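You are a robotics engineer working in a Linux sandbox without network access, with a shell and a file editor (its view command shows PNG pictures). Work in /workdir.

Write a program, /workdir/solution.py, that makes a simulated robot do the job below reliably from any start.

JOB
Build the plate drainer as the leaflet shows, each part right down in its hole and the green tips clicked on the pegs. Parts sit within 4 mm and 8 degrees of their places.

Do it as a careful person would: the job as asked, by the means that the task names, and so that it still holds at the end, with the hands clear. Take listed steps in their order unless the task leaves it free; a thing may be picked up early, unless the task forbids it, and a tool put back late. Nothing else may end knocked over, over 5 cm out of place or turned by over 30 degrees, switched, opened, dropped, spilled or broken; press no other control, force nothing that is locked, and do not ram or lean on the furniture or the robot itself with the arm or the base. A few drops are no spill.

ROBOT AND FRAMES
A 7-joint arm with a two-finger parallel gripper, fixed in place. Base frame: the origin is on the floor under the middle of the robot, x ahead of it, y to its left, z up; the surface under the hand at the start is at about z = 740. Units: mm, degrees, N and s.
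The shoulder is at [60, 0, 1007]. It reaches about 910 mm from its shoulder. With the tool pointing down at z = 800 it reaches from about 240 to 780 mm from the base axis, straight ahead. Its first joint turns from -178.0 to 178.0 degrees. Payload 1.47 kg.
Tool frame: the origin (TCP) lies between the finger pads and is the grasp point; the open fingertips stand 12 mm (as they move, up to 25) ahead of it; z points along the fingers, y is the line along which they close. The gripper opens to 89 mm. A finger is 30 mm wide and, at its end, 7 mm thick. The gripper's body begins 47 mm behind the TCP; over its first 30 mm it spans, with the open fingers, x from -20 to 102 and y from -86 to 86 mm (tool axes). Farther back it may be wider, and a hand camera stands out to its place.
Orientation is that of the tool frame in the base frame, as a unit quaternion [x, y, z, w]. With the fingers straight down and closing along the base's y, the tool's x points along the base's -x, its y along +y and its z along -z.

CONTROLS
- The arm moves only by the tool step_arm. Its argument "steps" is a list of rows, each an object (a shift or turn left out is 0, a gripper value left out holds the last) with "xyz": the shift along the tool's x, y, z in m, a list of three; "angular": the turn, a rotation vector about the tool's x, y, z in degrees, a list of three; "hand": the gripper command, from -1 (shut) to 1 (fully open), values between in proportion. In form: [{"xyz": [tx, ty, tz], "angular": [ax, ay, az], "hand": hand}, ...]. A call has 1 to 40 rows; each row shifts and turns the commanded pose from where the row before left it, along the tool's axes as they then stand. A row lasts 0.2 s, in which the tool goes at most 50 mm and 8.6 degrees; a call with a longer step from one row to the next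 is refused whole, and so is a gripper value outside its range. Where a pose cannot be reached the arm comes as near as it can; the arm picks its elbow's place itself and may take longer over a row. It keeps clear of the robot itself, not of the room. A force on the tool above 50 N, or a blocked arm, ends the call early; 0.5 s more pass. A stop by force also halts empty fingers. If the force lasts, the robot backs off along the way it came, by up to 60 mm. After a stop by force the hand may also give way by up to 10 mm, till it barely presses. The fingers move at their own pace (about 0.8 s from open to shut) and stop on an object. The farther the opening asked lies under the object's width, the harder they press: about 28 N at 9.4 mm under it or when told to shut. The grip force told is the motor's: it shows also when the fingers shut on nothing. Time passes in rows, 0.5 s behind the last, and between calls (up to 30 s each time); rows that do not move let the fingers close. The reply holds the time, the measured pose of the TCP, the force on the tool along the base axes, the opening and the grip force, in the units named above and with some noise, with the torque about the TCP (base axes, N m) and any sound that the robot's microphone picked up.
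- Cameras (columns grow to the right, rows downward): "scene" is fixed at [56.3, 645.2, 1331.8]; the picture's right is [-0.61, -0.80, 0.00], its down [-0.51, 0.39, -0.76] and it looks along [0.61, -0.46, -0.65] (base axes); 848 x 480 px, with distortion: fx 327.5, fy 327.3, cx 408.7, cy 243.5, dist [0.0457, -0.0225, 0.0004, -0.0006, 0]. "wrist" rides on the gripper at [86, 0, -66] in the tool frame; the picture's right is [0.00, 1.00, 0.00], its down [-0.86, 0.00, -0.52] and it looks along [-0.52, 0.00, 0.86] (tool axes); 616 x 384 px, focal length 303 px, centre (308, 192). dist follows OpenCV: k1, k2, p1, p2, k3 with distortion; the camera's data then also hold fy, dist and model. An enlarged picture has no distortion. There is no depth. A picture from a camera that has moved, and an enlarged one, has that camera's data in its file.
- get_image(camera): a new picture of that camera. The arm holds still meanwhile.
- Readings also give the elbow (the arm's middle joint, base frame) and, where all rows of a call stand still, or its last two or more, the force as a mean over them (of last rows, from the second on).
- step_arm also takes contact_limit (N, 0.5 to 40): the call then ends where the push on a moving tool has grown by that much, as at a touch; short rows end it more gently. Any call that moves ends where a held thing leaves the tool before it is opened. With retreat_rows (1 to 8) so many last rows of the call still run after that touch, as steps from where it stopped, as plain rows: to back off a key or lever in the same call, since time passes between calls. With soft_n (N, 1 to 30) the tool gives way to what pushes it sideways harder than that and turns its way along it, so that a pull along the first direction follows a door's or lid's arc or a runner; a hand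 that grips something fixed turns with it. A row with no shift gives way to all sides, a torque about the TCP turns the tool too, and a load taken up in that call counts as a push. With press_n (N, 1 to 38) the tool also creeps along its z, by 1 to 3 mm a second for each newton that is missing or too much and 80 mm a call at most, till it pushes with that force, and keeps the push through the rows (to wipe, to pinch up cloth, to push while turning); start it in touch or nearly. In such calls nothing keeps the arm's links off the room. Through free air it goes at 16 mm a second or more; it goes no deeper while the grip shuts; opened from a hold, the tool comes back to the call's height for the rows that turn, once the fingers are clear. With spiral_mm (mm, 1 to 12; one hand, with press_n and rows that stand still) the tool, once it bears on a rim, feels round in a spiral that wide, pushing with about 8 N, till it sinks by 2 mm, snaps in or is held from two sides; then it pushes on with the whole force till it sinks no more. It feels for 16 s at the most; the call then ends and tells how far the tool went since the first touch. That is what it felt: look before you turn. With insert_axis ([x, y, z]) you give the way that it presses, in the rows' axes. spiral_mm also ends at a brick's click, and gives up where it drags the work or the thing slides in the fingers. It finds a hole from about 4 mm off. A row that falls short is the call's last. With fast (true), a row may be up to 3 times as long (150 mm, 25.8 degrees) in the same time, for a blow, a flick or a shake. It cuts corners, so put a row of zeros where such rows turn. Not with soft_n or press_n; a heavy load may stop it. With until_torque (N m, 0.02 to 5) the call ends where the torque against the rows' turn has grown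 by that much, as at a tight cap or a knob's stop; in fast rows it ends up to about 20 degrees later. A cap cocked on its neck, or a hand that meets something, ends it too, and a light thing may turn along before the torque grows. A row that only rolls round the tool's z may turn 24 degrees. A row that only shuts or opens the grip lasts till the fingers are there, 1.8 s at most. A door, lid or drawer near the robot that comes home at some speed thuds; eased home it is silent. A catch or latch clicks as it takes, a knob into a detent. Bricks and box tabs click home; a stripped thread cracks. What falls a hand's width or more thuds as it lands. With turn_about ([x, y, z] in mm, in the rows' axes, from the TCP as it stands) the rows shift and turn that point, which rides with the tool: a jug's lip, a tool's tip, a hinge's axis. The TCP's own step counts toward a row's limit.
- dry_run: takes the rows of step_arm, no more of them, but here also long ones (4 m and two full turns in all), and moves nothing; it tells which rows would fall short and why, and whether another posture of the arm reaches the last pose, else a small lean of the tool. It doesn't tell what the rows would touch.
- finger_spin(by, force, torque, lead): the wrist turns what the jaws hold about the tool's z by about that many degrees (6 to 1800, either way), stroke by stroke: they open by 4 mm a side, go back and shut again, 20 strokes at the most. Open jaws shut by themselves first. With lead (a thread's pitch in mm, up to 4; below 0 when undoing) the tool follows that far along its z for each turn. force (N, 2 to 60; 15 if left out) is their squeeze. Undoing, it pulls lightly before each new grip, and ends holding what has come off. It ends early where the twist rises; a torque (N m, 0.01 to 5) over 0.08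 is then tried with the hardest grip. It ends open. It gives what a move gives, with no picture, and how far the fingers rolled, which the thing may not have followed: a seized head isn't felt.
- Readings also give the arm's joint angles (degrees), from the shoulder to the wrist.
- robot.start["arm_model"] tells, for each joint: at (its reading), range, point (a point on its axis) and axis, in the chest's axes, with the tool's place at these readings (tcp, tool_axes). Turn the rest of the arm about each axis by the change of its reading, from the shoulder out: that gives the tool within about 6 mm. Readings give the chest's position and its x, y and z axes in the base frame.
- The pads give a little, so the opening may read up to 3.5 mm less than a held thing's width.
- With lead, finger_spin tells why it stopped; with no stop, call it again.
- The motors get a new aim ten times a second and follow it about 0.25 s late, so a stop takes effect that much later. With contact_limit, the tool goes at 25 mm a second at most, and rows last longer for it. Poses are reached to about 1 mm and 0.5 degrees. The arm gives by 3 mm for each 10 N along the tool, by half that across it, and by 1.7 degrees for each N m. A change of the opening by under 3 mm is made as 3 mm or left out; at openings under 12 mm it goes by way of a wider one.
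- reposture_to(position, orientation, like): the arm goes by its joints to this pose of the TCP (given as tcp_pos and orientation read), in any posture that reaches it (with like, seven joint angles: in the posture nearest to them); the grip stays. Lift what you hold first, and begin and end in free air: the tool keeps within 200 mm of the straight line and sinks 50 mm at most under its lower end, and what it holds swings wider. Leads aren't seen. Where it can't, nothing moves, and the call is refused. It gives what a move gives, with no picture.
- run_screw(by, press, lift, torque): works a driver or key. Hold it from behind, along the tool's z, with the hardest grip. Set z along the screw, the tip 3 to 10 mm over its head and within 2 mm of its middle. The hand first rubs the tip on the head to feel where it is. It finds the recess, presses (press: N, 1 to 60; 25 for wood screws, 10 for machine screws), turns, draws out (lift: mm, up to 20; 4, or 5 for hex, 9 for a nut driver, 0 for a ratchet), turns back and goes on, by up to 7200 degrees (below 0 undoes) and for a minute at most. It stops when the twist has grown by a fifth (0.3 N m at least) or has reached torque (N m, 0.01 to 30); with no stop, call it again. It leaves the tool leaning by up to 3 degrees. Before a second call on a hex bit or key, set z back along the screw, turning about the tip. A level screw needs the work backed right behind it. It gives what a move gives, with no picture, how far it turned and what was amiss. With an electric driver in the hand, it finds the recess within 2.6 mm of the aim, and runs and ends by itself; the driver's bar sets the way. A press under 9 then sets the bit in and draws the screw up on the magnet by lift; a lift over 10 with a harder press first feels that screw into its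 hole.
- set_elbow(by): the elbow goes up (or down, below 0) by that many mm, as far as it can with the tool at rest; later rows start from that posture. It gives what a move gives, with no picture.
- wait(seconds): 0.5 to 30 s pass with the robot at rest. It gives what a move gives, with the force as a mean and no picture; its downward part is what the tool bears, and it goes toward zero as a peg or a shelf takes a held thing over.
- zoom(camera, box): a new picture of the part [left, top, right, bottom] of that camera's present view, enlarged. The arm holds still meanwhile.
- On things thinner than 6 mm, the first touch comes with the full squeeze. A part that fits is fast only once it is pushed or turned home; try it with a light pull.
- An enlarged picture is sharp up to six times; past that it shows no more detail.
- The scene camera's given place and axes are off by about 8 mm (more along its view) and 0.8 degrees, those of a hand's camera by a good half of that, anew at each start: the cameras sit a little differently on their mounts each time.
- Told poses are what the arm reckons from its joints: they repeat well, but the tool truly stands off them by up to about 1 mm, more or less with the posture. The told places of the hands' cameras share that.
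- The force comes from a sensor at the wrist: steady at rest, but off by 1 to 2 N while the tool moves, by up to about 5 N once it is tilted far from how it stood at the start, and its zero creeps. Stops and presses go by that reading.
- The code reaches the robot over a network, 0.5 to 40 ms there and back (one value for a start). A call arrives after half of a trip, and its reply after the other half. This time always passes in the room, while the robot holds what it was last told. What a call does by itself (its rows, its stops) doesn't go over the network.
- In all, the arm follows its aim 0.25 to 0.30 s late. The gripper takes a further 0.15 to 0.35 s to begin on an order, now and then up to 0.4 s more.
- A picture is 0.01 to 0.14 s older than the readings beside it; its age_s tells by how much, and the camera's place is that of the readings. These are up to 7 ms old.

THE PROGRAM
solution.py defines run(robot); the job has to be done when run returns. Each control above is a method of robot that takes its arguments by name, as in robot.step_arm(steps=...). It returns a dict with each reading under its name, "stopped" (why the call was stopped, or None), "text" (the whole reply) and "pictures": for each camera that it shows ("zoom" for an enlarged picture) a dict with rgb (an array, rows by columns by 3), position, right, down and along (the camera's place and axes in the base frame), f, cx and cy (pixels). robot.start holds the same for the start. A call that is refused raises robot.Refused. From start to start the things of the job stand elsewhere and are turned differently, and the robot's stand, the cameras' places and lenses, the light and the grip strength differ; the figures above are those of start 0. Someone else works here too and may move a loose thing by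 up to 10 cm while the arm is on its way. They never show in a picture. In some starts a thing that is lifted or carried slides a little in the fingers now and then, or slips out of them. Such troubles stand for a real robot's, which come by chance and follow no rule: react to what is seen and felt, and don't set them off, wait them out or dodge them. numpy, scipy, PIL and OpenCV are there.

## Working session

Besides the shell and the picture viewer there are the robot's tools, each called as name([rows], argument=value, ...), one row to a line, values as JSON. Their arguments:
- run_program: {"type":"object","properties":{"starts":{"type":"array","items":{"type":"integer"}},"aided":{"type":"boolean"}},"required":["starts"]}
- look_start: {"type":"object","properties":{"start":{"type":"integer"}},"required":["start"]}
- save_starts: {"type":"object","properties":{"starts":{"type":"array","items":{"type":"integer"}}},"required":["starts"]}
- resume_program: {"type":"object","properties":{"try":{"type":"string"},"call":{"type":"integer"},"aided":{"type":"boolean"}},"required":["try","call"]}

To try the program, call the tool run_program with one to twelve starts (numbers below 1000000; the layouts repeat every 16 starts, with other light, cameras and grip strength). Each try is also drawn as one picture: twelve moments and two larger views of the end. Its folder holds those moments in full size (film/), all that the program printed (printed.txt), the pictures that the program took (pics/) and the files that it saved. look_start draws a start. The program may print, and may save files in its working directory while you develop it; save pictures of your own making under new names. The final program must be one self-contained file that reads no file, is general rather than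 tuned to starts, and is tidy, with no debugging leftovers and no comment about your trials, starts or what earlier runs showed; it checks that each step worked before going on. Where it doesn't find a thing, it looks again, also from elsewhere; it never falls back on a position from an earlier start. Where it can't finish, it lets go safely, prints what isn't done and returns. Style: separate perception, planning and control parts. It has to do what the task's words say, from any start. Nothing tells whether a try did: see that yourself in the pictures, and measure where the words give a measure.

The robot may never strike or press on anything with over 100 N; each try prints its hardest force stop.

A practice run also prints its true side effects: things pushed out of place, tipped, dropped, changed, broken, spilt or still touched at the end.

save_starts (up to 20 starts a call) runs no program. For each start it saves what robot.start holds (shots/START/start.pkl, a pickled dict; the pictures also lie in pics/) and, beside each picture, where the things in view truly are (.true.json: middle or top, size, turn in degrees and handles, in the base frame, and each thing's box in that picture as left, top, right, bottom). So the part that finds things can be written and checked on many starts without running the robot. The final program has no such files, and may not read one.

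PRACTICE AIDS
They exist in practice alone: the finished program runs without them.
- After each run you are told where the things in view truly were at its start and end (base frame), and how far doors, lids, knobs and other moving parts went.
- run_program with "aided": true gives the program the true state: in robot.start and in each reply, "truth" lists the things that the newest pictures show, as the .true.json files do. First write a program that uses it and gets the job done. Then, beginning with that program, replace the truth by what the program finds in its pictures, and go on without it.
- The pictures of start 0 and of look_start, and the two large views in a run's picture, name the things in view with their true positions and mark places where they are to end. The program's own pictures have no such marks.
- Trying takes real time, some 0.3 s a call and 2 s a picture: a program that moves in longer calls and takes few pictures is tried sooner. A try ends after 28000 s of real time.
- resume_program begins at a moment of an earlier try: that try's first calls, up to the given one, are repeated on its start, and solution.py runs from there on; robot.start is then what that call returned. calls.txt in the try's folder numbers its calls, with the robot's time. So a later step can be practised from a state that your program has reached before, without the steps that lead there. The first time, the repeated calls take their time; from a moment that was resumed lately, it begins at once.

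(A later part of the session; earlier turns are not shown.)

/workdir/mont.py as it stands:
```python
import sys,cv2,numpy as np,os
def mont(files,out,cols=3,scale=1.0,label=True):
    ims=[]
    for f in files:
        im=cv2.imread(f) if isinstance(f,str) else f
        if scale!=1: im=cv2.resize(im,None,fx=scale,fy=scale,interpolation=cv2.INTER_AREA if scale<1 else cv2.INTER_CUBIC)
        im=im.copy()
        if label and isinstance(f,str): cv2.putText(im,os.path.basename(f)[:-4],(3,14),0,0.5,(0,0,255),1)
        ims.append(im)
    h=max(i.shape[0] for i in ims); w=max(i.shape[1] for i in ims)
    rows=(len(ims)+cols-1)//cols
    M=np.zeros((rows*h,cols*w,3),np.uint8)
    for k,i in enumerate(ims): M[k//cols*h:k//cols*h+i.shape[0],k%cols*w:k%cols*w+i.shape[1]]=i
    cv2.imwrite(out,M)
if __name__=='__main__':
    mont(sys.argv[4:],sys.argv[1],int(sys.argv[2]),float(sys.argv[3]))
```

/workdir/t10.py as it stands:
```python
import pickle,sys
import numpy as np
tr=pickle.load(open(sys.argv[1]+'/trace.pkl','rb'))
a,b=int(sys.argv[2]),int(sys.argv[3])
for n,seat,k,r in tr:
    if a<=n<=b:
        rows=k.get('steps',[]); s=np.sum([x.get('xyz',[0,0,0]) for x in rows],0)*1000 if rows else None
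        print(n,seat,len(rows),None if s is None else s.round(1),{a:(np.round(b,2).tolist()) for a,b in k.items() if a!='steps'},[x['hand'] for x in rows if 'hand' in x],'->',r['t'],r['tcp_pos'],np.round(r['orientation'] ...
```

run_program(starts=[1,2,3,4,5,6,15,30])

```text
start 1: the program ran to its end; ended at 674 s after 437 calls; force stops 0; side effects: none; picture: runs/018_start1/film.png
truly, at the start (base frame, mm): tall plate hoop middle [-13.0, 777.0, 804.0], turned -45.0 degrees; tall plate hoop middle [34.0, 730.0, 804.0], turned -45.0 degrees; tall plate hoop middle [57.0, 707.0, 804.0], turned -45.0 degrees; tall plate hoop middle [104.0, 660.0, 804.0], turned -45.0 degrees; low saucer hoop middle [13.0, 751.0, 788.0], turned -45.0 degrees; low saucer hoop middle [83.0, 681.0, 788.0], turned -45.0 degrees; low saucer hoop middle [129.0, 634.0, 788.0], turned -45.0 degrees; glass peg middle [407.0, 293.0, 807.0], turned -45.0 degrees; glass peg middle [446.0, 254.0, 807.0], turned -45.0 degrees; glass peg middle [486.0, 214.0, 807.0], turned -45.0 degrees; glass peg middle [525.0, 175.0, 807.0], turned -45.0 degrees; cutlery pot middle [607.0, 363.0, 797.0], turned 128.0 degrees; pot drain insert middle [547.0, 286.0, 809.0], turned -134.0 degrees; peg tip middle [273.0, 294.0, 761.0], turned 113.0 degrees; peg tip middle [349.0, 175.0, 761.0], turned -77.0 degrees; peg tip middle [457.0, 200.0, 761.0], turned -60.0 degrees
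truly, at the end (base frame, mm): tall plate hoop middle [220.0, 502.0, 812.0], turned -45.0 degrees; tall plate hoop middle [198.0, 523.0, 812.0], turned -45.0 degrees; tall plate hoop middle [178.0, 545.0, 812.0], turned -45.0 degrees; tall plate hoop middle [158.0, 564.0, 812.0], turned -45.0 degrees; low saucer hoop middle [283.0, 439.0, 796.0], turned -45.0 degrees; low saucer hoop middle [262.0, 459.0, 796.0], turned -45.0 degrees; low saucer hoop middle [240.0, 483.0, 796.0], turned 135.0 degrees; glass peg middle [250.0, 624.0, 815.0], turned -14.0 degrees; glass peg middle [306.0, 568.0, 815.0], turned -25.0 degrees; glass peg middle [363.0, 511.0, 815.0], turned -15.0 degrees; glass peg middle [419.0, 455.0, 815.0], turned -14.0 degrees; cutlery pot middle [340.0, 381.0, 805.0], turned 138.0 degrees; pot drain insert middle [339.0, 380.0, 821.0], turned 148.0 degrees; peg tip middle [250.0, 624.0, 872.0], turned -78.0 degrees; peg tip middle [306.0, 568.0, 872.0], turned 13.0 degrees; peg tip middle [363.0, 511.0, 872.0], turned 89.0 degrees
 insert {'SHORT': 1, 'press 4 ': 16, 'press 7 ': 4, 'check q': 34, 'snap': 4, 'reposture': 1}
cpu 53 calls 437

start 2: the program ran to its end; ended at 681 s after 428 calls; force stops 0; side effects: none; picture: runs/018_start2/film.png
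truly, at the start (base frame, mm): tall plate hoop middle [-13.0, 777.0, 804.0], turned -45.0 degrees; tall plate hoop middle [34.0, 730.0, 804.0], turned -45.0 degrees; tall plate hoop middle [57.0, 707.0, 804.0], turned -45.0 degrees; tall plate hoop middle [104.0, 660.0, 804.0], turned -45.0 degrees; low saucer hoop middle [13.0, 751.0, 788.0], turned -45.0 degrees; low saucer hoop middle [83.0, 681.0, 788.0], turned -45.0 degrees; low saucer hoop middle [129.0, 634.0, 788.0], turned -45.0 degrees; glass peg middle [407.0, 293.0, 807.0], turned -45.0 degrees; glass peg middle [446.0, 254.0, 807.0], turned -45.0 degrees; glass peg middle [486.0, 214.0, 807.0], turned -45.0 degrees; glass peg middle [525.0, 175.0, 807.0], turned -45.0 degrees; cutlery pot middle [634.0, 343.0, 797.0], turned 55.0 degrees; pot drain insert middle [513.0, 387.0, 809.0], turned 32.0 degrees; peg tip middle [271.0, 258.0, 761.0], turned -117.0 degrees; peg tip middle [404.0, 216.0, 761.0], turned 19.0 degrees; peg tip middle [406.0, 74.0, 749.0], turned -42.0 degrees
truly, at the end (base frame, mm): tall plate hoop middle [216.0, 504.0, 812.0], turned -45.0 degrees; tall plate hoop middle [196.0, 526.0, 812.0], turned -45.0 degrees; tall plate hoop middle [178.0, 544.0, 812.0], turned -45.0 degrees; tall plate hoop middle [158.0, 564.0, 812.0], turned -45.0 degrees; low saucer hoop middle [261.0, 459.0, 796.0], turned -46.0 degrees; low saucer hoop middle [241.0, 481.0, 796.0], turned -45.0 degrees; low saucer hoop middle [282.0, 438.0, 796.0], turned -45.0 degrees; glass peg middle [250.0, 625.0, 815.0], turned -100.0 degrees; glass peg middle [307.0, 568.0, 815.0], turned 29.0 degrees; glass peg middle [363.0, 511.0, 815.0], turned -84.0 degrees; glass peg middle [419.0, 454.0, 815.0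], turned -55.0 degrees; cutlery pot middle [340.0, 381.0, 805.0], turned 89.0 degrees; pot drain insert middle [340.0, 380.0, 821.0], turned -132.0 degrees; peg tip middle [250.0, 625.0, 872.0], turned 91.0 degrees; peg tip middle [307.0, 568.0, 872.0], turned 14.0 degrees; peg tip middle [419.0, 454.0, 872.0], turned -118.0 degrees
 insert {'press 4 ': 14, 'press 7 ': 4, 'check q': 34, 'snap': 4, 'reposture': 1}
cpu 45 calls 428

start 3: the program ran to its end; ended at 931 s after 477 calls; force stops 0; side effects: none; picture: runs/018_start3/film.png
truly, at the start (base frame, mm): tall plate hoop middle [128.0, 635.0, 804.0], turned -45.0 degrees; tall plate hoop middle [175.0, 589.0, 804.0], turned -45.0 degrees; tall plate hoop middle [198.0, 565.0, 804.0], turned -45.0 degrees; tall plate hoop middle [245.0, 519.0, 804.0], turned -45.0 degrees; low saucer hoop middle [154.0, 610.0, 788.0], turned -45.0 degrees; low saucer hoop middle [224.0, 540.0, 788.0], turned -45.0 degrees; low saucer hoop middle [271.0, 493.0, 788.0], turned -45.0 degrees; glass peg middle [548.0, 152.0, 807.0], turned -45.0 degrees; glass peg middle [588.0, 112.0, 807.0], turned -45.0 degrees; glass peg middle [627.0, 73.0, 807.0], turned -45.0 degrees; glass peg middle [667.0, 33.0, 807.0], turned -45.0 degrees; cutlery pot middle [854.0, 239.0, 768.0], turned 127.0 degrees; pot drain insert middle [662.0, 194.0, 809.0], turned 133.0 degrees; peg tip middle [552.0, 100.0, 761.0], turned 32.0 degrees; peg tip middle [501.0, 23.0, 761.0], turned 26.0 degrees; peg tip middle [519.0, -39.0, 749.0], turned -41.0 degrees
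truly, at the end (base frame, mm): tall plate hoop middle [340.0, 382.0, 812.0], turned -45.0 degrees; tall plate hoop middle [316.0, 406.0, 812.0], turned -45.0 degrees; tall plate hoop middle [298.0, 424.0, 812.0], turned -45.0 degrees; tall plate hoop middle [286.0, 441.0, 802.0], turned 137.0 degrees; low saucer hoop middle [154.0, 610.0, 788.0], turned -45.0 degrees; low saucer hoop middle [224.0, 540.0, 788.0], turned -45.0 degrees; low saucer hoop middle [268.0, 496.0, 788.0], turned -45.0 degrees; glass peg middle [391.0, 483.0, 815.0], turned -57.0 degrees; glass peg middle [447.0, 426.0, 815.0], turned -41.0 degrees; glass peg middle [504.0, 370.0, 815.0], turned -45.0 degrees; glass peg middle [561.0, 313.0, 815.0], turned -85.0 degrees; cutlery pot middle [854.0, 239.0, 768.0], turned 127.0 degrees; pot drain insert middle [662.0, 194.0, 809.0], turned 133.0 degrees; peg tip middle [391.0, 483.0, 872.0], turned 131.0 degrees; peg tip middle [447.0, 426.0, 872.0], turned -134.0 degrees; peg tip middle [561.0, 313.0, 871.0], turned 149.0 degrees
Traceback (most recent call last): <run_path>.Trouble: hoop 4 could not be put in   hoop 4 {'relocate': 8, 'press 4 ': 9, 'press 7 ': 4, 'check q': 26, 'snap': 4, 'reposture': 2}
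cpu 206 calls 477

start 4: the program ran to its end; ended at 672 s after 436 calls; force stops 0; side effects: none; picture: runs/018_start4/film.png
truly, at the start (base frame, mm): tall plate hoop middle [93.0, 671.0, 804.0], turned -45.0 degrees; tall plate hoop middle [140.0, 624.0, 804.0], turned -45.0 degrees; tall plate hoop middle [163.0, 601.0, 804.0], turned -45.0 degrees; tall plate hoop middle [210.0, 554.0, 804.0], turned -45.0 degrees; low saucer hoop middle [119.0, 645.0, 788.0], turned -45.0 degrees; low saucer hoop middle [189.0, 575.0, 788.0], turned -45.0 degrees; low saucer hoop middle [235.0, 528.0, 788.0], turned -45.0 degrees; glass peg middle [513.0, 187.0, 807.0], turned -45.0 degrees; glass peg middle [552.0, 148.0, 807.0], turned -45.0 degrees; glass peg middle [592.0, 108.0, 807.0], turned -45.0 degrees; glass peg middle [631.0, 69.0, 807.0], turned -45.0 degrees; cutlery pot middle [592.0, 261.0, 797.0], turned 106.0 degrees; pot drain insert middle [720.0, 246.0, 809.0], turned -57.0 degrees; peg tip middle [398.0, 101.0, 751.0], turned 157.0 degrees; peg tip middle [499.0, 107.0, 761.0], turned -98.0 degrees; peg tip middle [501.0, -4.0, 749.0], turned -53.0 degrees
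truly, at the end (base frame, mm): tall plate hoop middle [323.0, 399.0, 812.0], turned -45.0 degrees; tall plate hoop middle [305.0, 417.0, 812.0], turned -45.0 degrees; tall plate hoop middle [283.0, 439.0, 812.0], turned -45.0 degrees; tall plate hoop middle [260.0, 463.0, 812.0], turned -45.0 degrees; low saucer hoop middle [390.0, 333.0, 796.0], turned -45.0 degrees; low saucer hoop middle [368.0, 354.0, 796.0], turned -45.0 degrees; low saucer hoop middle [347.0, 375.0, 796.0], turned 135.0 degrees; glass peg middle [356.0, 518.0, 815.0], turned 105.0 degrees; glass peg middle [412.0, 462.0, 815.0], turned -109.0 degrees; glass peg middle [468.0, 405.0, 815.0], turned -117.0 degrees; glass peg middle [525.0, 348.0, 815.0], turned -115.0 degrees; cutlery pot middle [445.0, 276.0, 805.0], turned -21.0 degrees; pot drain insert middle [445.0, 275.0, 821.0], turned -163.0 degrees; peg tip middle [356.0, 518.0, 872.0], turned 150.0 degrees; peg tip middle [412.0, 462.0, 872.0], turned -46.0 degrees; peg tip middle [525.0, 348.0, 872.0], turned 164.0 degrees
 insert {'relocate': 2, 'press 4 ': 13, 'press 7 ': 4, 'check q': 34, 'snap': 4, 'reposture': 1}
cpu 47 calls 436

start 5: the program ran to its end; ended at 611 s after 408 calls; force stops 0; side effects: none; picture: runs/018_start5/film.png
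truly, at the start (base frame, mm): tall plate hoop middle [440.0, 558.0, 804.0], turned -90.0 degrees; tall plate hoop middle [440.0, 492.0, 804.0], turned -90.0 degrees; tall plate hoop middle [440.0, 459.0, 804.0], turned -90.0 degrees; tall plate hoop middle [440.0, 393.0, 804.0], turned -90.0 degrees; low saucer hoop middle [440.0, 522.0, 788.0], turned -90.0 degrees; low saucer hoop middle [440.0, 423.0, 788.0], turned -90.0 degrees; low saucer hoop middle [440.0, 357.0, 788.0], turned -90.0 degrees; glass peg middle [395.0, -80.0, 807.0], turned -90.0 degrees; glass peg middle [395.0, -136.0, 807.0], turned -90.0 degrees; glass peg middle [395.0, -192.0, 807.0], turned -90.0 degrees; glass peg middle [395.0, -248.0, 807.0], turned -90.0 degrees; cutlery pot middle [507.0, -186.0, 797.0], turned 89.0 degrees; pot drain insert middle [594.0, -136.0, 809.0], turned -162.0 degrees; peg tip middle [312.0, 0.0, 761.0], turned 146.0 degrees; peg tip middle [357.0, -101.0, 761.0], turned 135.0 degrees; peg tip middle [272.0, -202.0, 761.0], turned -18.0 degrees
truly, at the end (base frame, mm): tall plate hoop middle [411.0, 202.0, 812.0], turned -90.0 degrees; tall plate hoop middle [411.0, 230.0, 812.0], turned -90.0 degrees; tall plate hoop middle [411.0, 264.0, 812.0], turned -90.0 degrees; tall plate hoop middle [411.0, 290.0, 812.0], turned -90.0 degrees; low saucer hoop middle [411.0, 140.0, 796.0], turned -90.0 degrees; low saucer hoop middle [411.0, 110.0, 796.0], turned -90.0 degrees; low saucer hoop middle [411.0, 170.0, 796.0], turned 90.0 degrees; glass peg middle [518.0, 265.0, 815.0], turned 49.0 degrees; glass peg middle [519.0, 185.0, 815.0], turned -12.0 degrees; glass peg middle [518.0, 105.0, 815.0], turned -108.0 degrees; glass peg middle [518.0,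 25.0, 815.0], turned 16.0 degrees; cutlery pot middle [410.0, 30.0, 805.0], turned 109.0 degrees; pot drain insert middle [410.0, 30.0, 821.0], turned -72.0 degrees; peg tip middle [518.0, 265.0, 872.0], turned 167.0 degrees; peg tip middle [519.0, 185.0, 871.0], turned 141.0 degrees; peg tip middle [518.0, 105.0, 872.0], turned 51.0 degrees
 insert {'press 4 ': 14, 'press 7 ': 4, 'check q': 34, 'snap': 4, 'reposture': 1}
cpu 39 calls 408

start 6: the program ran to its end; ended at 719 s after 439 calls; force stops 0; side effects: none; picture: runs/018_start6/film.png
truly, at the start (base frame, mm): tall plate hoop middle [22.0, 741.0, 804.0], turned -45.0 degrees; tall plate hoop middle [69.0, 695.0, 804.0], turned -45.0 degrees; tall plate hoop middle [92.0, 671.0, 804.0], turned -45.0 degrees; tall plate hoop middle [139.0, 625.0, 804.0], turned -45.0 degrees; low saucer hoop middle [48.0, 716.0, 788.0], turned -45.0 degrees; low saucer hoop middle [118.0, 646.0, 788.0], turned -45.0 degrees; low saucer hoop middle [165.0, 599.0, 788.0], turned -45.0 degrees; glass peg middle [442.0, 258.0, 807.0], turned -45.0 degrees; glass peg middle [482.0, 218.0, 807.0], turned -45.0 degrees; glass peg middle [521.0, 179.0, 807.0], turned -45.0 degrees; glass peg middle [561.0, 139.0, 807.0], turned -45.0 degrees; cutlery pot middle [565.0, 306.0, 797.0], turned -150.0 degrees; pot drain insert middle [696.0, 432.0, 756.0], turned 130.0 degrees; peg tip middle [345.0, 238.0, 761.0], turned -74.0 degrees; peg tip middle [409.0, 126.0, 761.0], turned 70.0 degrees; peg tip middle [495.0, 158.0, 761.0], turned 49.0 degrees
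truly, at the end (base frame, mm): tall plate hoop middle [256.0, 464.0, 812.0], turned -45.0 degrees; tall plate hoop middle [231.0, 491.0, 812.0], turned -45.0 degrees; tall plate hoop middle [212.0, 509.0, 812.0], turned -45.0 degrees; tall plate hoop middle [188.0, 532.0, 812.0], turned -45.0 degrees; low saucer hoop middle [319.0, 403.0, 796.0], turned -45.0 degrees; low saucer hoop middle [298.0, 423.0, 796.0], turned -45.0 degrees; low saucer hoop middle [276.0, 445.0, 796.0], turned 135.0 degrees; glass peg middle [284.0, 589.0, 815.0], turned 98.0 degrees; glass peg middle [341.0, 533.0, 815.0], turned 106.0 degrees; glass peg middle [398.0, 476.0, 815.0], turned 102.0 degrees; glass peg middle [455.0, 419.0, 815.0], turned 103.0 degrees; cutlery pot middle [374.0, 346.0, 805.0], turned 96.0 degrees; pot drain insert middle [373.0, 345.0, 821.0], turned 161.0 degrees; peg tip middle [284.0, 589.0, 872.0], turned 41.0 degrees; peg tip middle [341.0, 533.0, 872.0], turned -153.0 degrees; peg tip middle [398.0, 476.0, 872.0], turned 163.0 degrees
 insert {'no room': 1, 'press 4 ': 13, 'press 7 ': 4, 'check q': 34, 'snap': 4}
cpu 60 calls 439

start 15: the program ran to its end; ended at 562 s after 359 calls; force stops 0; side effects: none; picture: runs/018_start15/film.png
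truly, at the start (base frame, mm): tall plate hoop middle [58.0, 635.0, 804.0], turned -45.0 degrees; tall plate hoop middle [104.0, 589.0, 804.0], turned -45.0 degrees; tall plate hoop middle [128.0, 565.0, 804.0], turned -45.0 degrees; tall plate hoop middle [174.0, 519.0, 804.0], turned -45.0 degrees; low saucer hoop middle [83.0, 610.0, 788.0], turned -45.0 degrees; low saucer hoop middle [153.0, 540.0, 788.0], turned -45.0 degrees; low saucer hoop middle [200.0, 493.0, 788.0], turned -45.0 degrees; glass peg middle [477.0, 152.0, 807.0], turned -45.0 degrees; glass peg middle [517.0, 112.0, 807.0], turned -45.0 degrees; glass peg middle [557.0, 73.0, 807.0], turned -45.0 degrees; glass peg middle [596.0, 33.0, 807.0], turned -45.0 degrees; cutlery pot middle [580.0, 249.0, 797.0], turned 118.0 degrees; pot drain insert middle [712.0, 190.0, 809.0], turned 99.0 degrees; peg tip middle [339.0, 114.0, 761.0], turned 149.0 degrees; peg tip middle [424.0, 64.0, 761.0], turned 30.0 degrees; peg tip middle [479.0, 27.0, 761.0], turned -121.0 degrees
truly, at the end (base frame, mm): tall plate hoop middle [292.0, 359.0, 812.0], turned -45.0 degrees; tall plate hoop middle [266.0, 384.0, 812.0], turned -45.0 degrees; tall plate hoop middle [246.0, 404.0, 812.0], turned -45.0 degrees; tall plate hoop middle [227.0, 424.0, 812.0], turned -45.0 degrees; low saucer hoop middle [-53.0, 667.0, 743.0], turned -1.0 degrees; low saucer hoop middle [332.0, 318.0, 796.0], turned -45.0 degrees; low saucer hoop middle [311.0, 339.0, 796.0], turned 135.0 degrees; glass peg middle [321.0, 483.0, 815.0], turned 104.0 degrees; glass peg middle [377.0, 427.0, 815.0], turned 88.0 degrees; glass peg middle [433.0, 370.0, 815.0], turned -71.0 degrees; glass peg middle [490.0, 314.0, 815.0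], turned 19.0 degrees; cutlery pot middle [580.0, 249.0, 797.0], turned 118.0 degrees; pot drain insert middle [712.0, 190.0, 809.0], turned 99.0 degrees; peg tip middle [321.0, 483.0, 872.0], turned -161.0 degrees; peg tip middle [377.0, 427.0, 872.0], turned 135.0 degrees; peg tip middle [433.0, 370.0, 872.0], turned 3.0 degrees
Traceback (most recent call last): <run_path>.Trouble: no low hoop could be reached   hoop 7 {'relocate': 1, 'press 4 ': 10, 'press 7 ': 4, 'check q': 28, 'snap': 4}
cpu 43 calls 359

start 30: the program ran to its end; ended at 614 s after 417 calls; force stops 0; side effects: none; picture: runs/018_start30/film.png
truly, at the start (base frame, mm): tall plate hoop middle [22.0, 671.0, 804.0], turned -45.0 degrees; tall plate hoop middle [69.0, 624.0, 804.0], turned -45.0 degrees; tall plate hoop middle [92.0, 601.0, 804.0], turned -45.0 degrees; tall plate hoop middle [139.0, 554.0, 804.0], turned -45.0 degrees; low saucer hoop middle [48.0, 645.0, 788.0], turned -45.0 degrees; low saucer hoop middle [118.0, 575.0, 788.0], turned -45.0 degrees; low saucer hoop middle [165.0, 528.0, 788.0], turned -45.0 degrees; glass peg middle [442.0, 187.0, 807.0], turned -45.0 degrees; glass peg middle [482.0, 148.0, 807.0], turned -45.0 degrees; glass peg middle [521.0, 108.0, 807.0], turned -45.0 degrees; glass peg middle [561.0, 69.0, 807.0], turned -45.0 degrees; cutlery pot middle [564.0, 311.0, 797.0], turned -128.0 degrees; pot drain insert middle [633.0, 217.0, 809.0], turned -72.0 degrees; peg tip middle [351.0, 175.0, 761.0], turned -51.0 degrees; peg tip middle [386.0, 71.0, 761.0], turned -140.0 degrees; peg tip middle [482.0, 100.0, 761.0], turned 120.0 degrees
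truly, at the end (base frame, mm): tall plate hoop middle [255.0, 396.0, 812.0], turned -45.0 degrees; tall plate hoop middle [231.0, 419.0, 812.0], turned -45.0 degrees; tall plate hoop middle [212.0, 438.0, 812.0], turned -45.0 degrees; tall plate hoop middle [191.0, 460.0, 812.0], turned -45.0 degrees; low saucer hoop middle [318.0, 332.0, 796.0], turned -45.0 degrees; low saucer hoop middle [297.0, 353.0, 796.0], turned -45.0 degrees; low saucer hoop middle [276.0, 374.0, 796.0], turned 135.0 degrees; glass peg middle [285.0, 518.0, 815.0], turned -166.0 degrees; glass peg middle [341.0, 462.0, 815.0], turned -14.0 degrees; glass peg middle [398.0, 406.0, 815.0], turned -25.0 degrees; glass peg middle [454.0, 349.0, 815.0], turned -117.0 degrees; cutlery pot middle [375.0, 275.0, 805.0], turned -178.0 degrees; pot drain insert middle [374.0, 274.0, 821.0], turned -136.0 degrees; peg tip middle [285.0, 518.0, 872.0], turned -118.0 degrees; peg tip middle [341.0, 462.0, 872.0], turned 146.0 degrees; peg tip middle [398.0, 406.0, 872.0], turned 58.0 degrees
 insert {'press 4 ': 15, 'press 7 ': 4, 'check q': 34, 'snap': 4}
cpu 36 calls 417
```

```bash
cd /workdir; sed -n '/== hoop 4/,$p' runs/018_start3/log.txt | cut -c1-220 | head -40; echo; sed -n '/== hoop 7/,$p' runs/018_start15/log.txt | cut -c1-220 | head -20; echo; grep -B4 -A6 "relocate" runs/018_start4/log.txt | cut -c1-200; grep -B3 -A3 "SHORT" runs/018_start1/log.txt | cut -c1-200;  grep -B3 -A3 "no room" runs/018_start6/log.txt | cut -c1-200
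```

```text
== hoop 4 t 629.9 # 360
  plan 0.2 lean 11 twist -39 grasp 1 stop None cpu 0.1
  confirm q 0.36 moved [ 4.86  4.16 -0.27] tilt 2.1
   ! take Lost('the tall hoop was lost')
  relocate tall hoop [-11. 417.  28.]
  hunt tall hoop [-11. 417.  28.]
  -> tall hoop [ -47. -123.    2.] 92 missing 0
  reposture [111.4, 20.9, -122.6] -> [1.2, -9.3, -0.5]
   ! inspect Lost('the tall hoop was lost')
  relocate tall hoop [ -47. -123.    2.]
  hunt tall hoop [ -47. -123.    2.]
  -> tall hoop [ -45. -123.    2.] 91 missing 0
   ! inspect Lost('the tall hoop was lost')
  relocate tall hoop [ -45. -123.    2.]
  hunt tall hoop [ -45. -123.    2.]
  -> tall hoop [ -45. -123.    3.] 92 missing 0
   ! inspect Lost('the tall hoop was lost')
  relocate tall hoop [ -45. -123.    3.]
  hunt tall hoop [ -45. -123.    3.]
  -> tall hoop [ -45. -123.    2.] 92 missing 0
   ! inspect Lost('the tall hoop was lost')
  relocate tall hoop [ -45. -123.    2.]
  hunt tall hoop [ -45. -123.    2.]
  -> tall hoop [ -45. -123.    3.] 92 missing 0
   ! inspect Lost('the tall hoop was lost')
  relocate tall hoop [ -45. -123.    3.]
  hunt tall hoop [ -45. -123.    3.]
  -> tall hoop [ -47. -123.    2.] 93 missing 0
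   ! inspect Lost('the tall hoop was lost')
  relocate tall hoop [ -47. -123.    2.]
  hunt tall hoop [ -47. -123.    2.]
  -> tall hoop [ -45. -123.    3.] 92 missing 0
   ! inspect Lost('the tall hoop was lost')
   ! fill Trouble('hoop 4 could not be put in')
   ! fill Trouble('hoop 4 could not be put in')
Traceback (most recent call last):
  File "solution.py", line 1890, in run
    try: _run(Rec(robot))
         ~~~~^^^^^^^^^^^^
  File "solution.py", line 1787, in run

== hoop 7 t 526.6 # 339
  plan 0.2 lean 20 twist -43 grasp 1 stop None cpu 0.1
  confirm q 0.93 moved [-0.07  0.54 -0.22] tilt 0.3
   #348 540.6 ['heard: thud', 'stopped in row 1: the held thing left the tool; the commanded pose is now the measured one'] [86.2, 605.1, 900.2] [0.4, 0.0, 0.8] 0.0
   ! check_hold Lost('the low hoop was lost')
   ! follow_route Lost('the low hoop was lost')
   ! travel Lost('the low hoop was lost')
  relocate low hoop [-10. 376.  73.]
  hunt low hoop [-10. 376.  73.]
  -> low hoop [-67. 514. -32.] 91 missing 0
  inspect [-67.  514.5 -32.6] [ 0.67 -0.74  0.01]
  no plan
   ! fill Trouble('no low hoop could be reached')
   ! fill Trouble('no low hoop could be reached')
Traceback (most recent call last):
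  File "solution.py", line 1890, in run
    try: _run(Rec(robot))
         ~~~~^^^^^^^^^^^^
  File "solution.py", line 1787, in run
    Builder(robot).build()

   #121 189.4 ['stopped in row 6: the held thing left the tool; the commanded pose is now the measured one'] [372.4, 310.3, 868.5] [-0.1, 0.0, -0.4] 0.0
   ! check_hold Lost('the tip was lost')
   ! follow_route Lost('the tip was lost')
   ! travel Lost('the tip was lost')
  relocate tip [-61. -39.  70.]
  hunt tip [-61. -39.  70.]
  -> tip [-114. -103.  -16.] 0 missing 0
  plan 2.6 lean 0 twist 11 grasp 7 stop None cpu 0.7
  confirm q 0.54 moved [ 0.08 -0.42  0.03] tilt 0.2
  inhand q 0.73 foot [-1.31 -0.06 -0.32] rot [ 0.06 -1.37  0.  ] w 16.3
  mouth q 0.94 [0.07 0.34 0.01] tilt 0.4
--
  confirm q 0.88 moved [ 0.83  1.1  -0.13] tilt 0.1
   #333 506.2 ['stopped in row 4: the held thing left the tool; the commanded pose is now the measured one'] [190.0, 569.3, 868.4] [0.3, -0.1, 0.2] 0.0
   ! check_hold Lost('the low hoop was lost')
   ! take Lost('the low hoop was lost')
  relocate low hoop [ -9. 279.  40.]
  hunt low hoop [ -9. 279.  40.]
  -> low hoop [ -9. 286.  11.] 3 missing 0
  plan 1.4 lean 22 twist -35 grasp 7 stop None cpu 0.5
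  reposture [39.6, -12.0, 35.7] -> [76.8, -9.3, 2.7]
  confirm q 0.89 moved [ 2.59 -2.81 -0.01] tilt 8.7
  inhand q 0.91 foot [-0.45 -0.36  0.69] rot [ 0.28 -0.14  0.09] w 6.1
  SHORT [ 0. -5.  0.] [0. 0. 0.] [11.4, 42.4, 56.6, 62.5, -48.7, 87.9, -100.4]
  reposture [-26.0, -18.3, 54.2] -> [37.9, -9.4, -0.1]
board [288.   491.35 775.58] 44.71 cam [-0.17 -1.48  1.32] [ 0.02 -0.07  0.17] {}
[('ins', 40, -330, 34, 0), ('pot', 138, -316, 22, 0), ('tip', -179, -269, -15, 0), ('tip', -171, -382, -15, 1), ('tip', -84, -327, -15, 1), ('tip', -149, -131, -15, 1)]
  inspect [  53.3 -270.7  -11.5] [ 0.   -0.99 -0.15]
  plan 3.7 lean 39 twist -71 grasp 8 stop [  55. -272.   33.] cpu 7.9
  confirm q 0.51 moved [-4.26  5.69  0.36] tilt 98.7
  take: no room
  inspect [  54.1 -271.2   -9.7] [-0.01 -0.98 -0.19]
  plan 3.8 lean 41 twist 108 grasp 7 stop [  55. -272.   33.] cpu 7.0
  confirm q 0.67 moved [ 2.6  -3.14 -0.05] tilt 100.7
```

View /workdir/runs/018_start3/film.png

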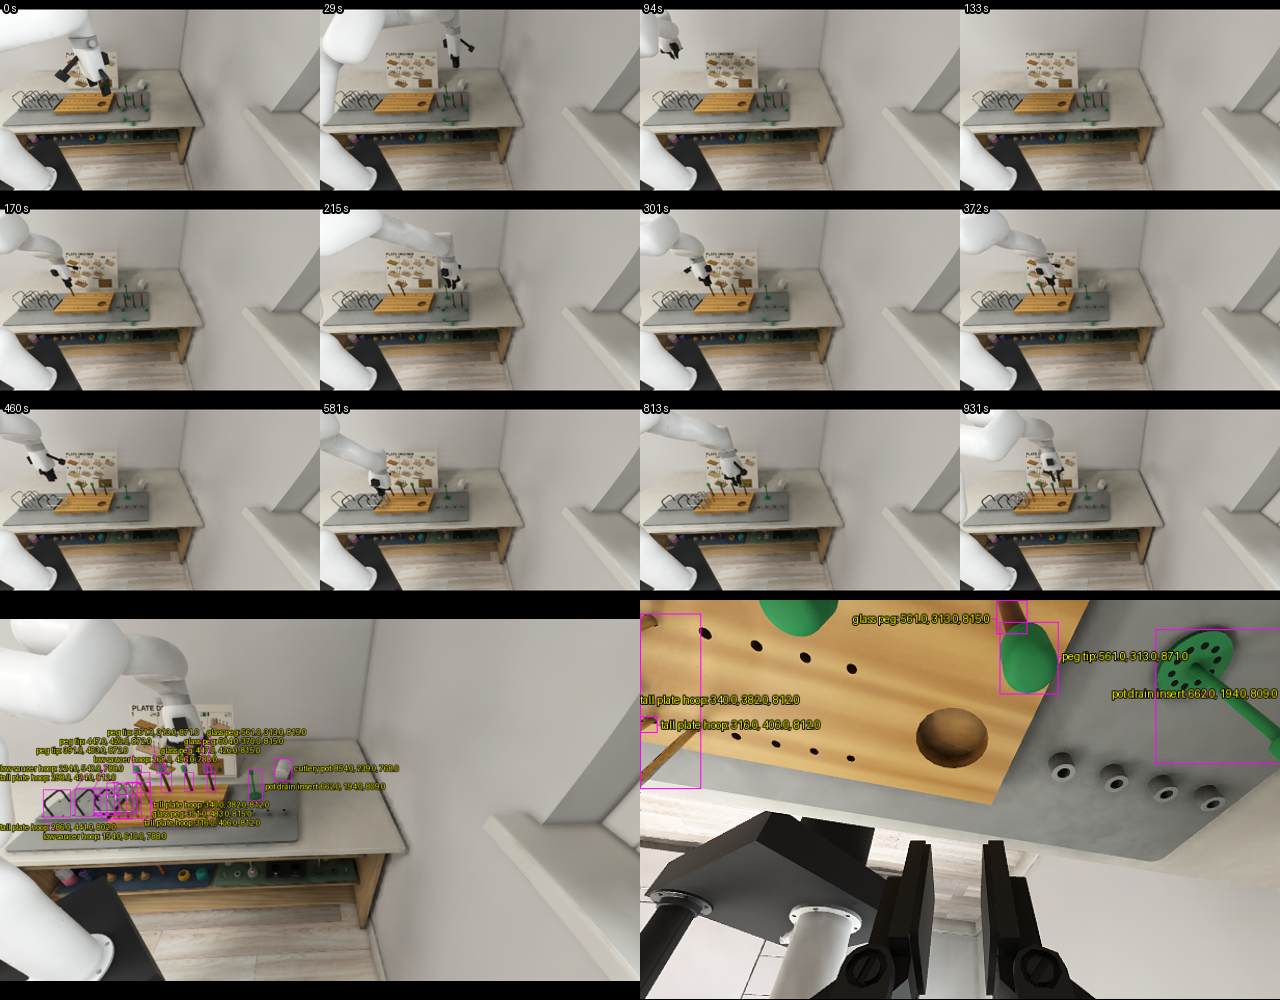

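```bash
cd /workdir && sed -n '1,3p;/== hoop 1/,/== hoop 4/p' runs/018_start3/log.txt | cut -c1-200; ls runs/018_start3/*hoop[1-4]*jpg | head -30
```

```text
board [428.81 350.11 776.22] 44.89 cam [2.3  0.14 5.06] [ 0.12 -0.64  0.12] {'low hoop': 1}
[('ins', 56, -276, 34, 0), ('pot', 223, -380, -7, 91), ('tip', -178, -283, -15, 0), ('tip', -88, -265, -15, 1), ('tip', -211, -340, -27, 90), ('tip', -95, -420, -15, 0)]
== peg 1 t 143.4 # 55
== hoop 1 t 422.8 # 239
  plan 0.0 lean 24 twist -26 grasp 0 stop None cpu 0.1
  confirm q 0.82 moved [-2.72  2.1  -0.5 ] tilt 9.0
  inhand q 0.49 foot [-23.48 -31.82 -21.49] rot [ 20.19 -14.06  -0.4 ] w 5.7
  mouth q 0.82 [ 0.27 -0.47  0.01] tilt 0.0
  press 4 #252 from [[-0.3, 0.2, 2.1], [-0.3, 0.1, 1.8]] to [[0.0, 0.1, -8.6], [0.0, 0.2, -8.8]] F [-0.1, 0.4, -0.7] dt 2.1
  press 8 #253 from [[0.0, 0.1, -8.6], [0.0, 0.2, -8.8]] to [[0.3, 0.5, -39.1], [0.3, 0.4, -39.2]] F [0.0, 0.2, 0.2] dt 2.6
  check q 0.10 off [-0.48 -5.56 -0.29] tilt 5.9
  check q 0.19 off [-1.17  0.19  9.65] tilt 1.2
  check q 0.18 off [ 0.56  4.95 -0.22] tilt 5.1
  check q 0.18 off [ 0.68  4.13 11.5 ] tilt 4.2
  relocate tall hoop [-40. 144.  10.]
  hunt tall hoop [-40. 144.  10.]
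  -> tall hoop [-12. 421.  28.] 4 missing 0
  plan 0.2 lean 16 twist -31 grasp 1 stop None cpu 0.1
  reposture [-24.0, 20.0, 122.7] -> [84.6, -9.3, 2.7]
  confirm q 0.83 moved [-2.79  2.87 -0.47] tilt 9.2
  inhand q 0.83 foot [-1.64 -0.11 -0.09] rot [ 0.12 -0.7   0.13] w 5.7
  mouth q 0.78 [-0.13  0.14 -0.06] tilt 0.0
  press 4 #298 from [[0.9, -0.5, 2.8], [0.9, -0.4, 3.1]] to [[-0.4, -0.0, -7.9], [-0.4, 0.1, -8.0]] F [-0.7, 0.4, 0.5] dt 4.3
  press 8 #299 from [[-0.4, -0.0, -7.9], [-0.4, 0.1, -8.0]] to [[0.6, 0.9, -18.5], [0.6, 1.0, -18.3]] F [-2.8, -1.9, 7.5] dt 2.5
  check q 0.75 off [ 0.39 -0.1  -0.  ] tilt 0.3
  check q 0.76 off [ 0.23  0.05 -1.01] tilt 0.0
== hoop 2 t 556.2 # 306
  plan 0.2 lean 11 twist -34 grasp 1 stop None cpu 0.2
  confirm q 0.86 moved [ 0.   -0.16 -0.04] tilt 8.9
  inhand q 0.79 foot [-1.79  0.43 -0.05] rot [ 0.04 -0.58  0.07] w 6.1
  mouth q 0.77 [-0.13 -0.48 -0.12] tilt 0.0
  press 4 #321 from [[0.6, -0.5, 1.8], [0.6, -0.5, 2.1]] to [[-0.3, -0.9, -6.5], [-0.3, -0.9, -6.7]] F [-0.4, 0.0, -0.2] dt 2.1
  press 8 #322 from [[-0.3, -0.9, -6.5], [-0.3, -0.9, -6.7]] to [[0.2, -0.7, -18.4], [0.2, -0.6, -18.3]] F [-2.2, -1.3, 6.7] dt 2.6
  check q 0.81 off [ 0.01  3.11 -0.11] tilt 3.6
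  check q 0.81 off [-0.11  3.19 -0.7 ] tilt 3.7
== hoop 3 t 589.2 # 329
  plan 6.7 lean 40 twist 51 grasp 43 stop None cpu 0.7
  plan 3.1 lean 42 twist -38 grasp 9 stop None cpu 0.4
  confirm q 0.88 moved [ 1.41 -1.57 -0.49] tilt 7.0
  inhand q 0.86 foot [ 1.79  2.28 -1.67] rot [-1.54  1.42  0.  ] w 6.1
  mouth q 0.68 [-0.54 -0.17  0.01] tilt 0.0
  press 4 #344 from [[-0.8, -0.2, 1.6], [-0.8, -0.2, 1.6]] to [[0.5, 0.2, -1.6], [0.5, 0.1, -1.6]] F [-0.3, 0.2, 3.8] dt 2.2
  inhand q 0.80 foot [ 0.57  0.98 -0.78] rot [-0.64  0.56 -0.03] w 6.1
  mouth q 0.71 [-0.58  0.04  0.21] tilt 0.0
  press 4 #352 from [[-0.1, 1.4, 2.3], [-0.1, 1.5, 2.2]] to [[-0.2, 1.0, -10.2], [-0.2, 1.1, -10.2]] F [0.3, 0.8, 0.8] dt 4.2
  press 8 #353 from [[-0.2, 1.0, -10.2], [-0.2, 1.1, -10.2]] to [[0.3, 1.6, -17.7], [0.3, 1.8, -17.7]] F [-1.8, -1.1, 9.6] dt 2.4
  check q 0.84 off [-0.16  0.3   0.  ] tilt 0.3
  check q 0.86 off [ 0.06 -0.04  0.76] tilt 0.1
== hoop 4 t 629.9 # 360
runs/018_start3/o025_hoop1_pick0.jpg
runs/018_start3/o026_hoop1_seat0.jpg
runs/018_start3/o027_hoop1_check0.jpg
runs/018_start3/o028_hoop1_check0.jpg
runs/018_start3/o028_hoop1_check1.jpg
runs/018_start3/o029_hoop1_hunt0.jpg
runs/018_start3/o029_hoop1_hunt1.jpg
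runs/018_start3/o029_hoop1_hunt2.jpg
runs/018_start3/o030_hoop1_hunt0.jpg
runs/018_start3/o030_hoop1_hunt1.jpg
runs/018_start3/o030_hoop1_hunt2.jpg
runs/018_start3/o031_hoop1_hunt0.jpg
runs/018_start3/o031_hoop1_hunt1.jpg
runs/018_start3/o031_hoop1_hunt2.jpg
runs/018_start3/o032_hoop1_pick0.jpg
runs/018_start3/o033_hoop1_seat0.jpg
runs/018_start3/o034_hoop1_check0.jpg
runs/018_start3/o035_hoop2_pick0.jpg
runs/018_start3/o036_hoop2_seat0.jpg
runs/018_start3/o037_hoop2_check0.jpg
runs/018_start3/o038_hoop3_pick0.jpg
runs/018_start3/o039_hoop3_seat0.jpg
runs/018_start3/o040_hoop3_seat0.jpg
runs/018_start3/o041_hoop3_check0.jpg
runs/018_start3/o042_hoop4_pick0.jpg
runs/018_start3/o043_hoop4_hunt0.jpg
runs/018_start3/o043_hoop4_hunt1.jpg
runs/018_start3/o043_hoop4_hunt2.jpg
runs/018_start3/o044_hoop4_hunt0.jpg
runs/018_start3/o044_hoop4_hunt1.jpg
```

```bash
cd /workdir && R=runs/018_start3; python3 mont.py tmp/m.png 2 0.6 $R/o025_hoop1_pick0.jpg $R/o026_hoop1_seat0.jpg $R/o027_hoop1_check0.jpg $R/o029_hoop1_hunt0.jpg $R/o029_hoop1_hunt1.jpg $R/o029_hoop1_hunt2.jpg; python3 t10.py $R 243 253 | cut -c1-200
```

```text
243 hoop 1 1 [  0.3 -12.9  27.9] {'contact_limit': 6.0} [] -> 431.9 [219.0, 545.4, 904.3] [0.895 0.371 0.094 0.23 ] [-0.2, -0.1, -1.0] [-0.04, -0.07, 0.0] 17.6
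244 hoop 1 5 [ 0.1 -0.2 40.2] {'contact_limit': 6.0} [] -> 434.2 [232.9, 531.5, 868.3] [0.895 0.371 0.094 0.23 ] [-0.1, 0.1, -0.7] [-0.06, -0.04, 0.0] 17.6
245 hoop 1 1 [0 0 0] {} [-1.0] -> 435.3 [233.0, 531.4, 868.2] [0.895 0.371 0.095 0.231] [0.1, 0.0, -0.5] [-0.02, -0.03, -0.01] 6.1
246 hoop 1 3 [ -0.   10.2 -28.2] {} [] -> 436.5 [229.0, 534.5, 898.3] [0.894 0.372 0.094 0.231] [-0.2, -0.1, -1.4] [-0.04, -0.06, 0.01] 5.7
247 hoop 1 3 [-29.5 118.6  33.2] {} [] -> 437.9 [293.9, 427.5, 920.2] [0.91  0.377 0.067 0.161] [-0.3, 0.1, -0.9] [-0.01, 0.0, 0.0] 5.7
249 hoop 1 4 [ -3.7 -11.2  12.8] {} [] -> 440.0 [289.9, 429.2, 904.0] [0.854 0.371 0.245 0.27 ] [-0.1, 0.2, -1.2] [-0.04, -0.05, -0.01] 5.7
250 hoop 1 1 [-1.2 -3.4  3.8] {} [] -> 440.8 [289.6, 429.4, 898.5] [0.854 0.373 0.241 0.27 ] [-0.2, 0.0, -0.9] [0.05, -0.02, 0.04] 5.7
251 hoop 1 1 [-0.6 -1.6  1.9] {} [] -> 441.5 [289.6, 429.3, 895.2] [0.855 0.372 0.24  0.271] [-0.4, -0.2, -0.6] [0.05, -0.04, 0.05] 5.7
252 hoop 1 8 [0 0 0] {'insert_axis': [-0.21, -0.64, 0.74], 'press_n': 3.1} [] -> 443.6 [289.7, 429.4, 884.5] [0.854 0.373 0.241 0.27 ] [-0.1, 0.4, -0.7] [-0.02, 0.01, -0.02] 5.7
253 hoop 1 10 [0 0 0] {'insert_axis': [-0.21, -0.64, 0.74], 'press_n': 7.1} [] -> 446.2 [289.7, 429.7, 854.1] [0.855 0.372 0.241 0.27 ] [0.0, 0.2, 0.2] [0.1, -0.04, 0.02] 6.1
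```

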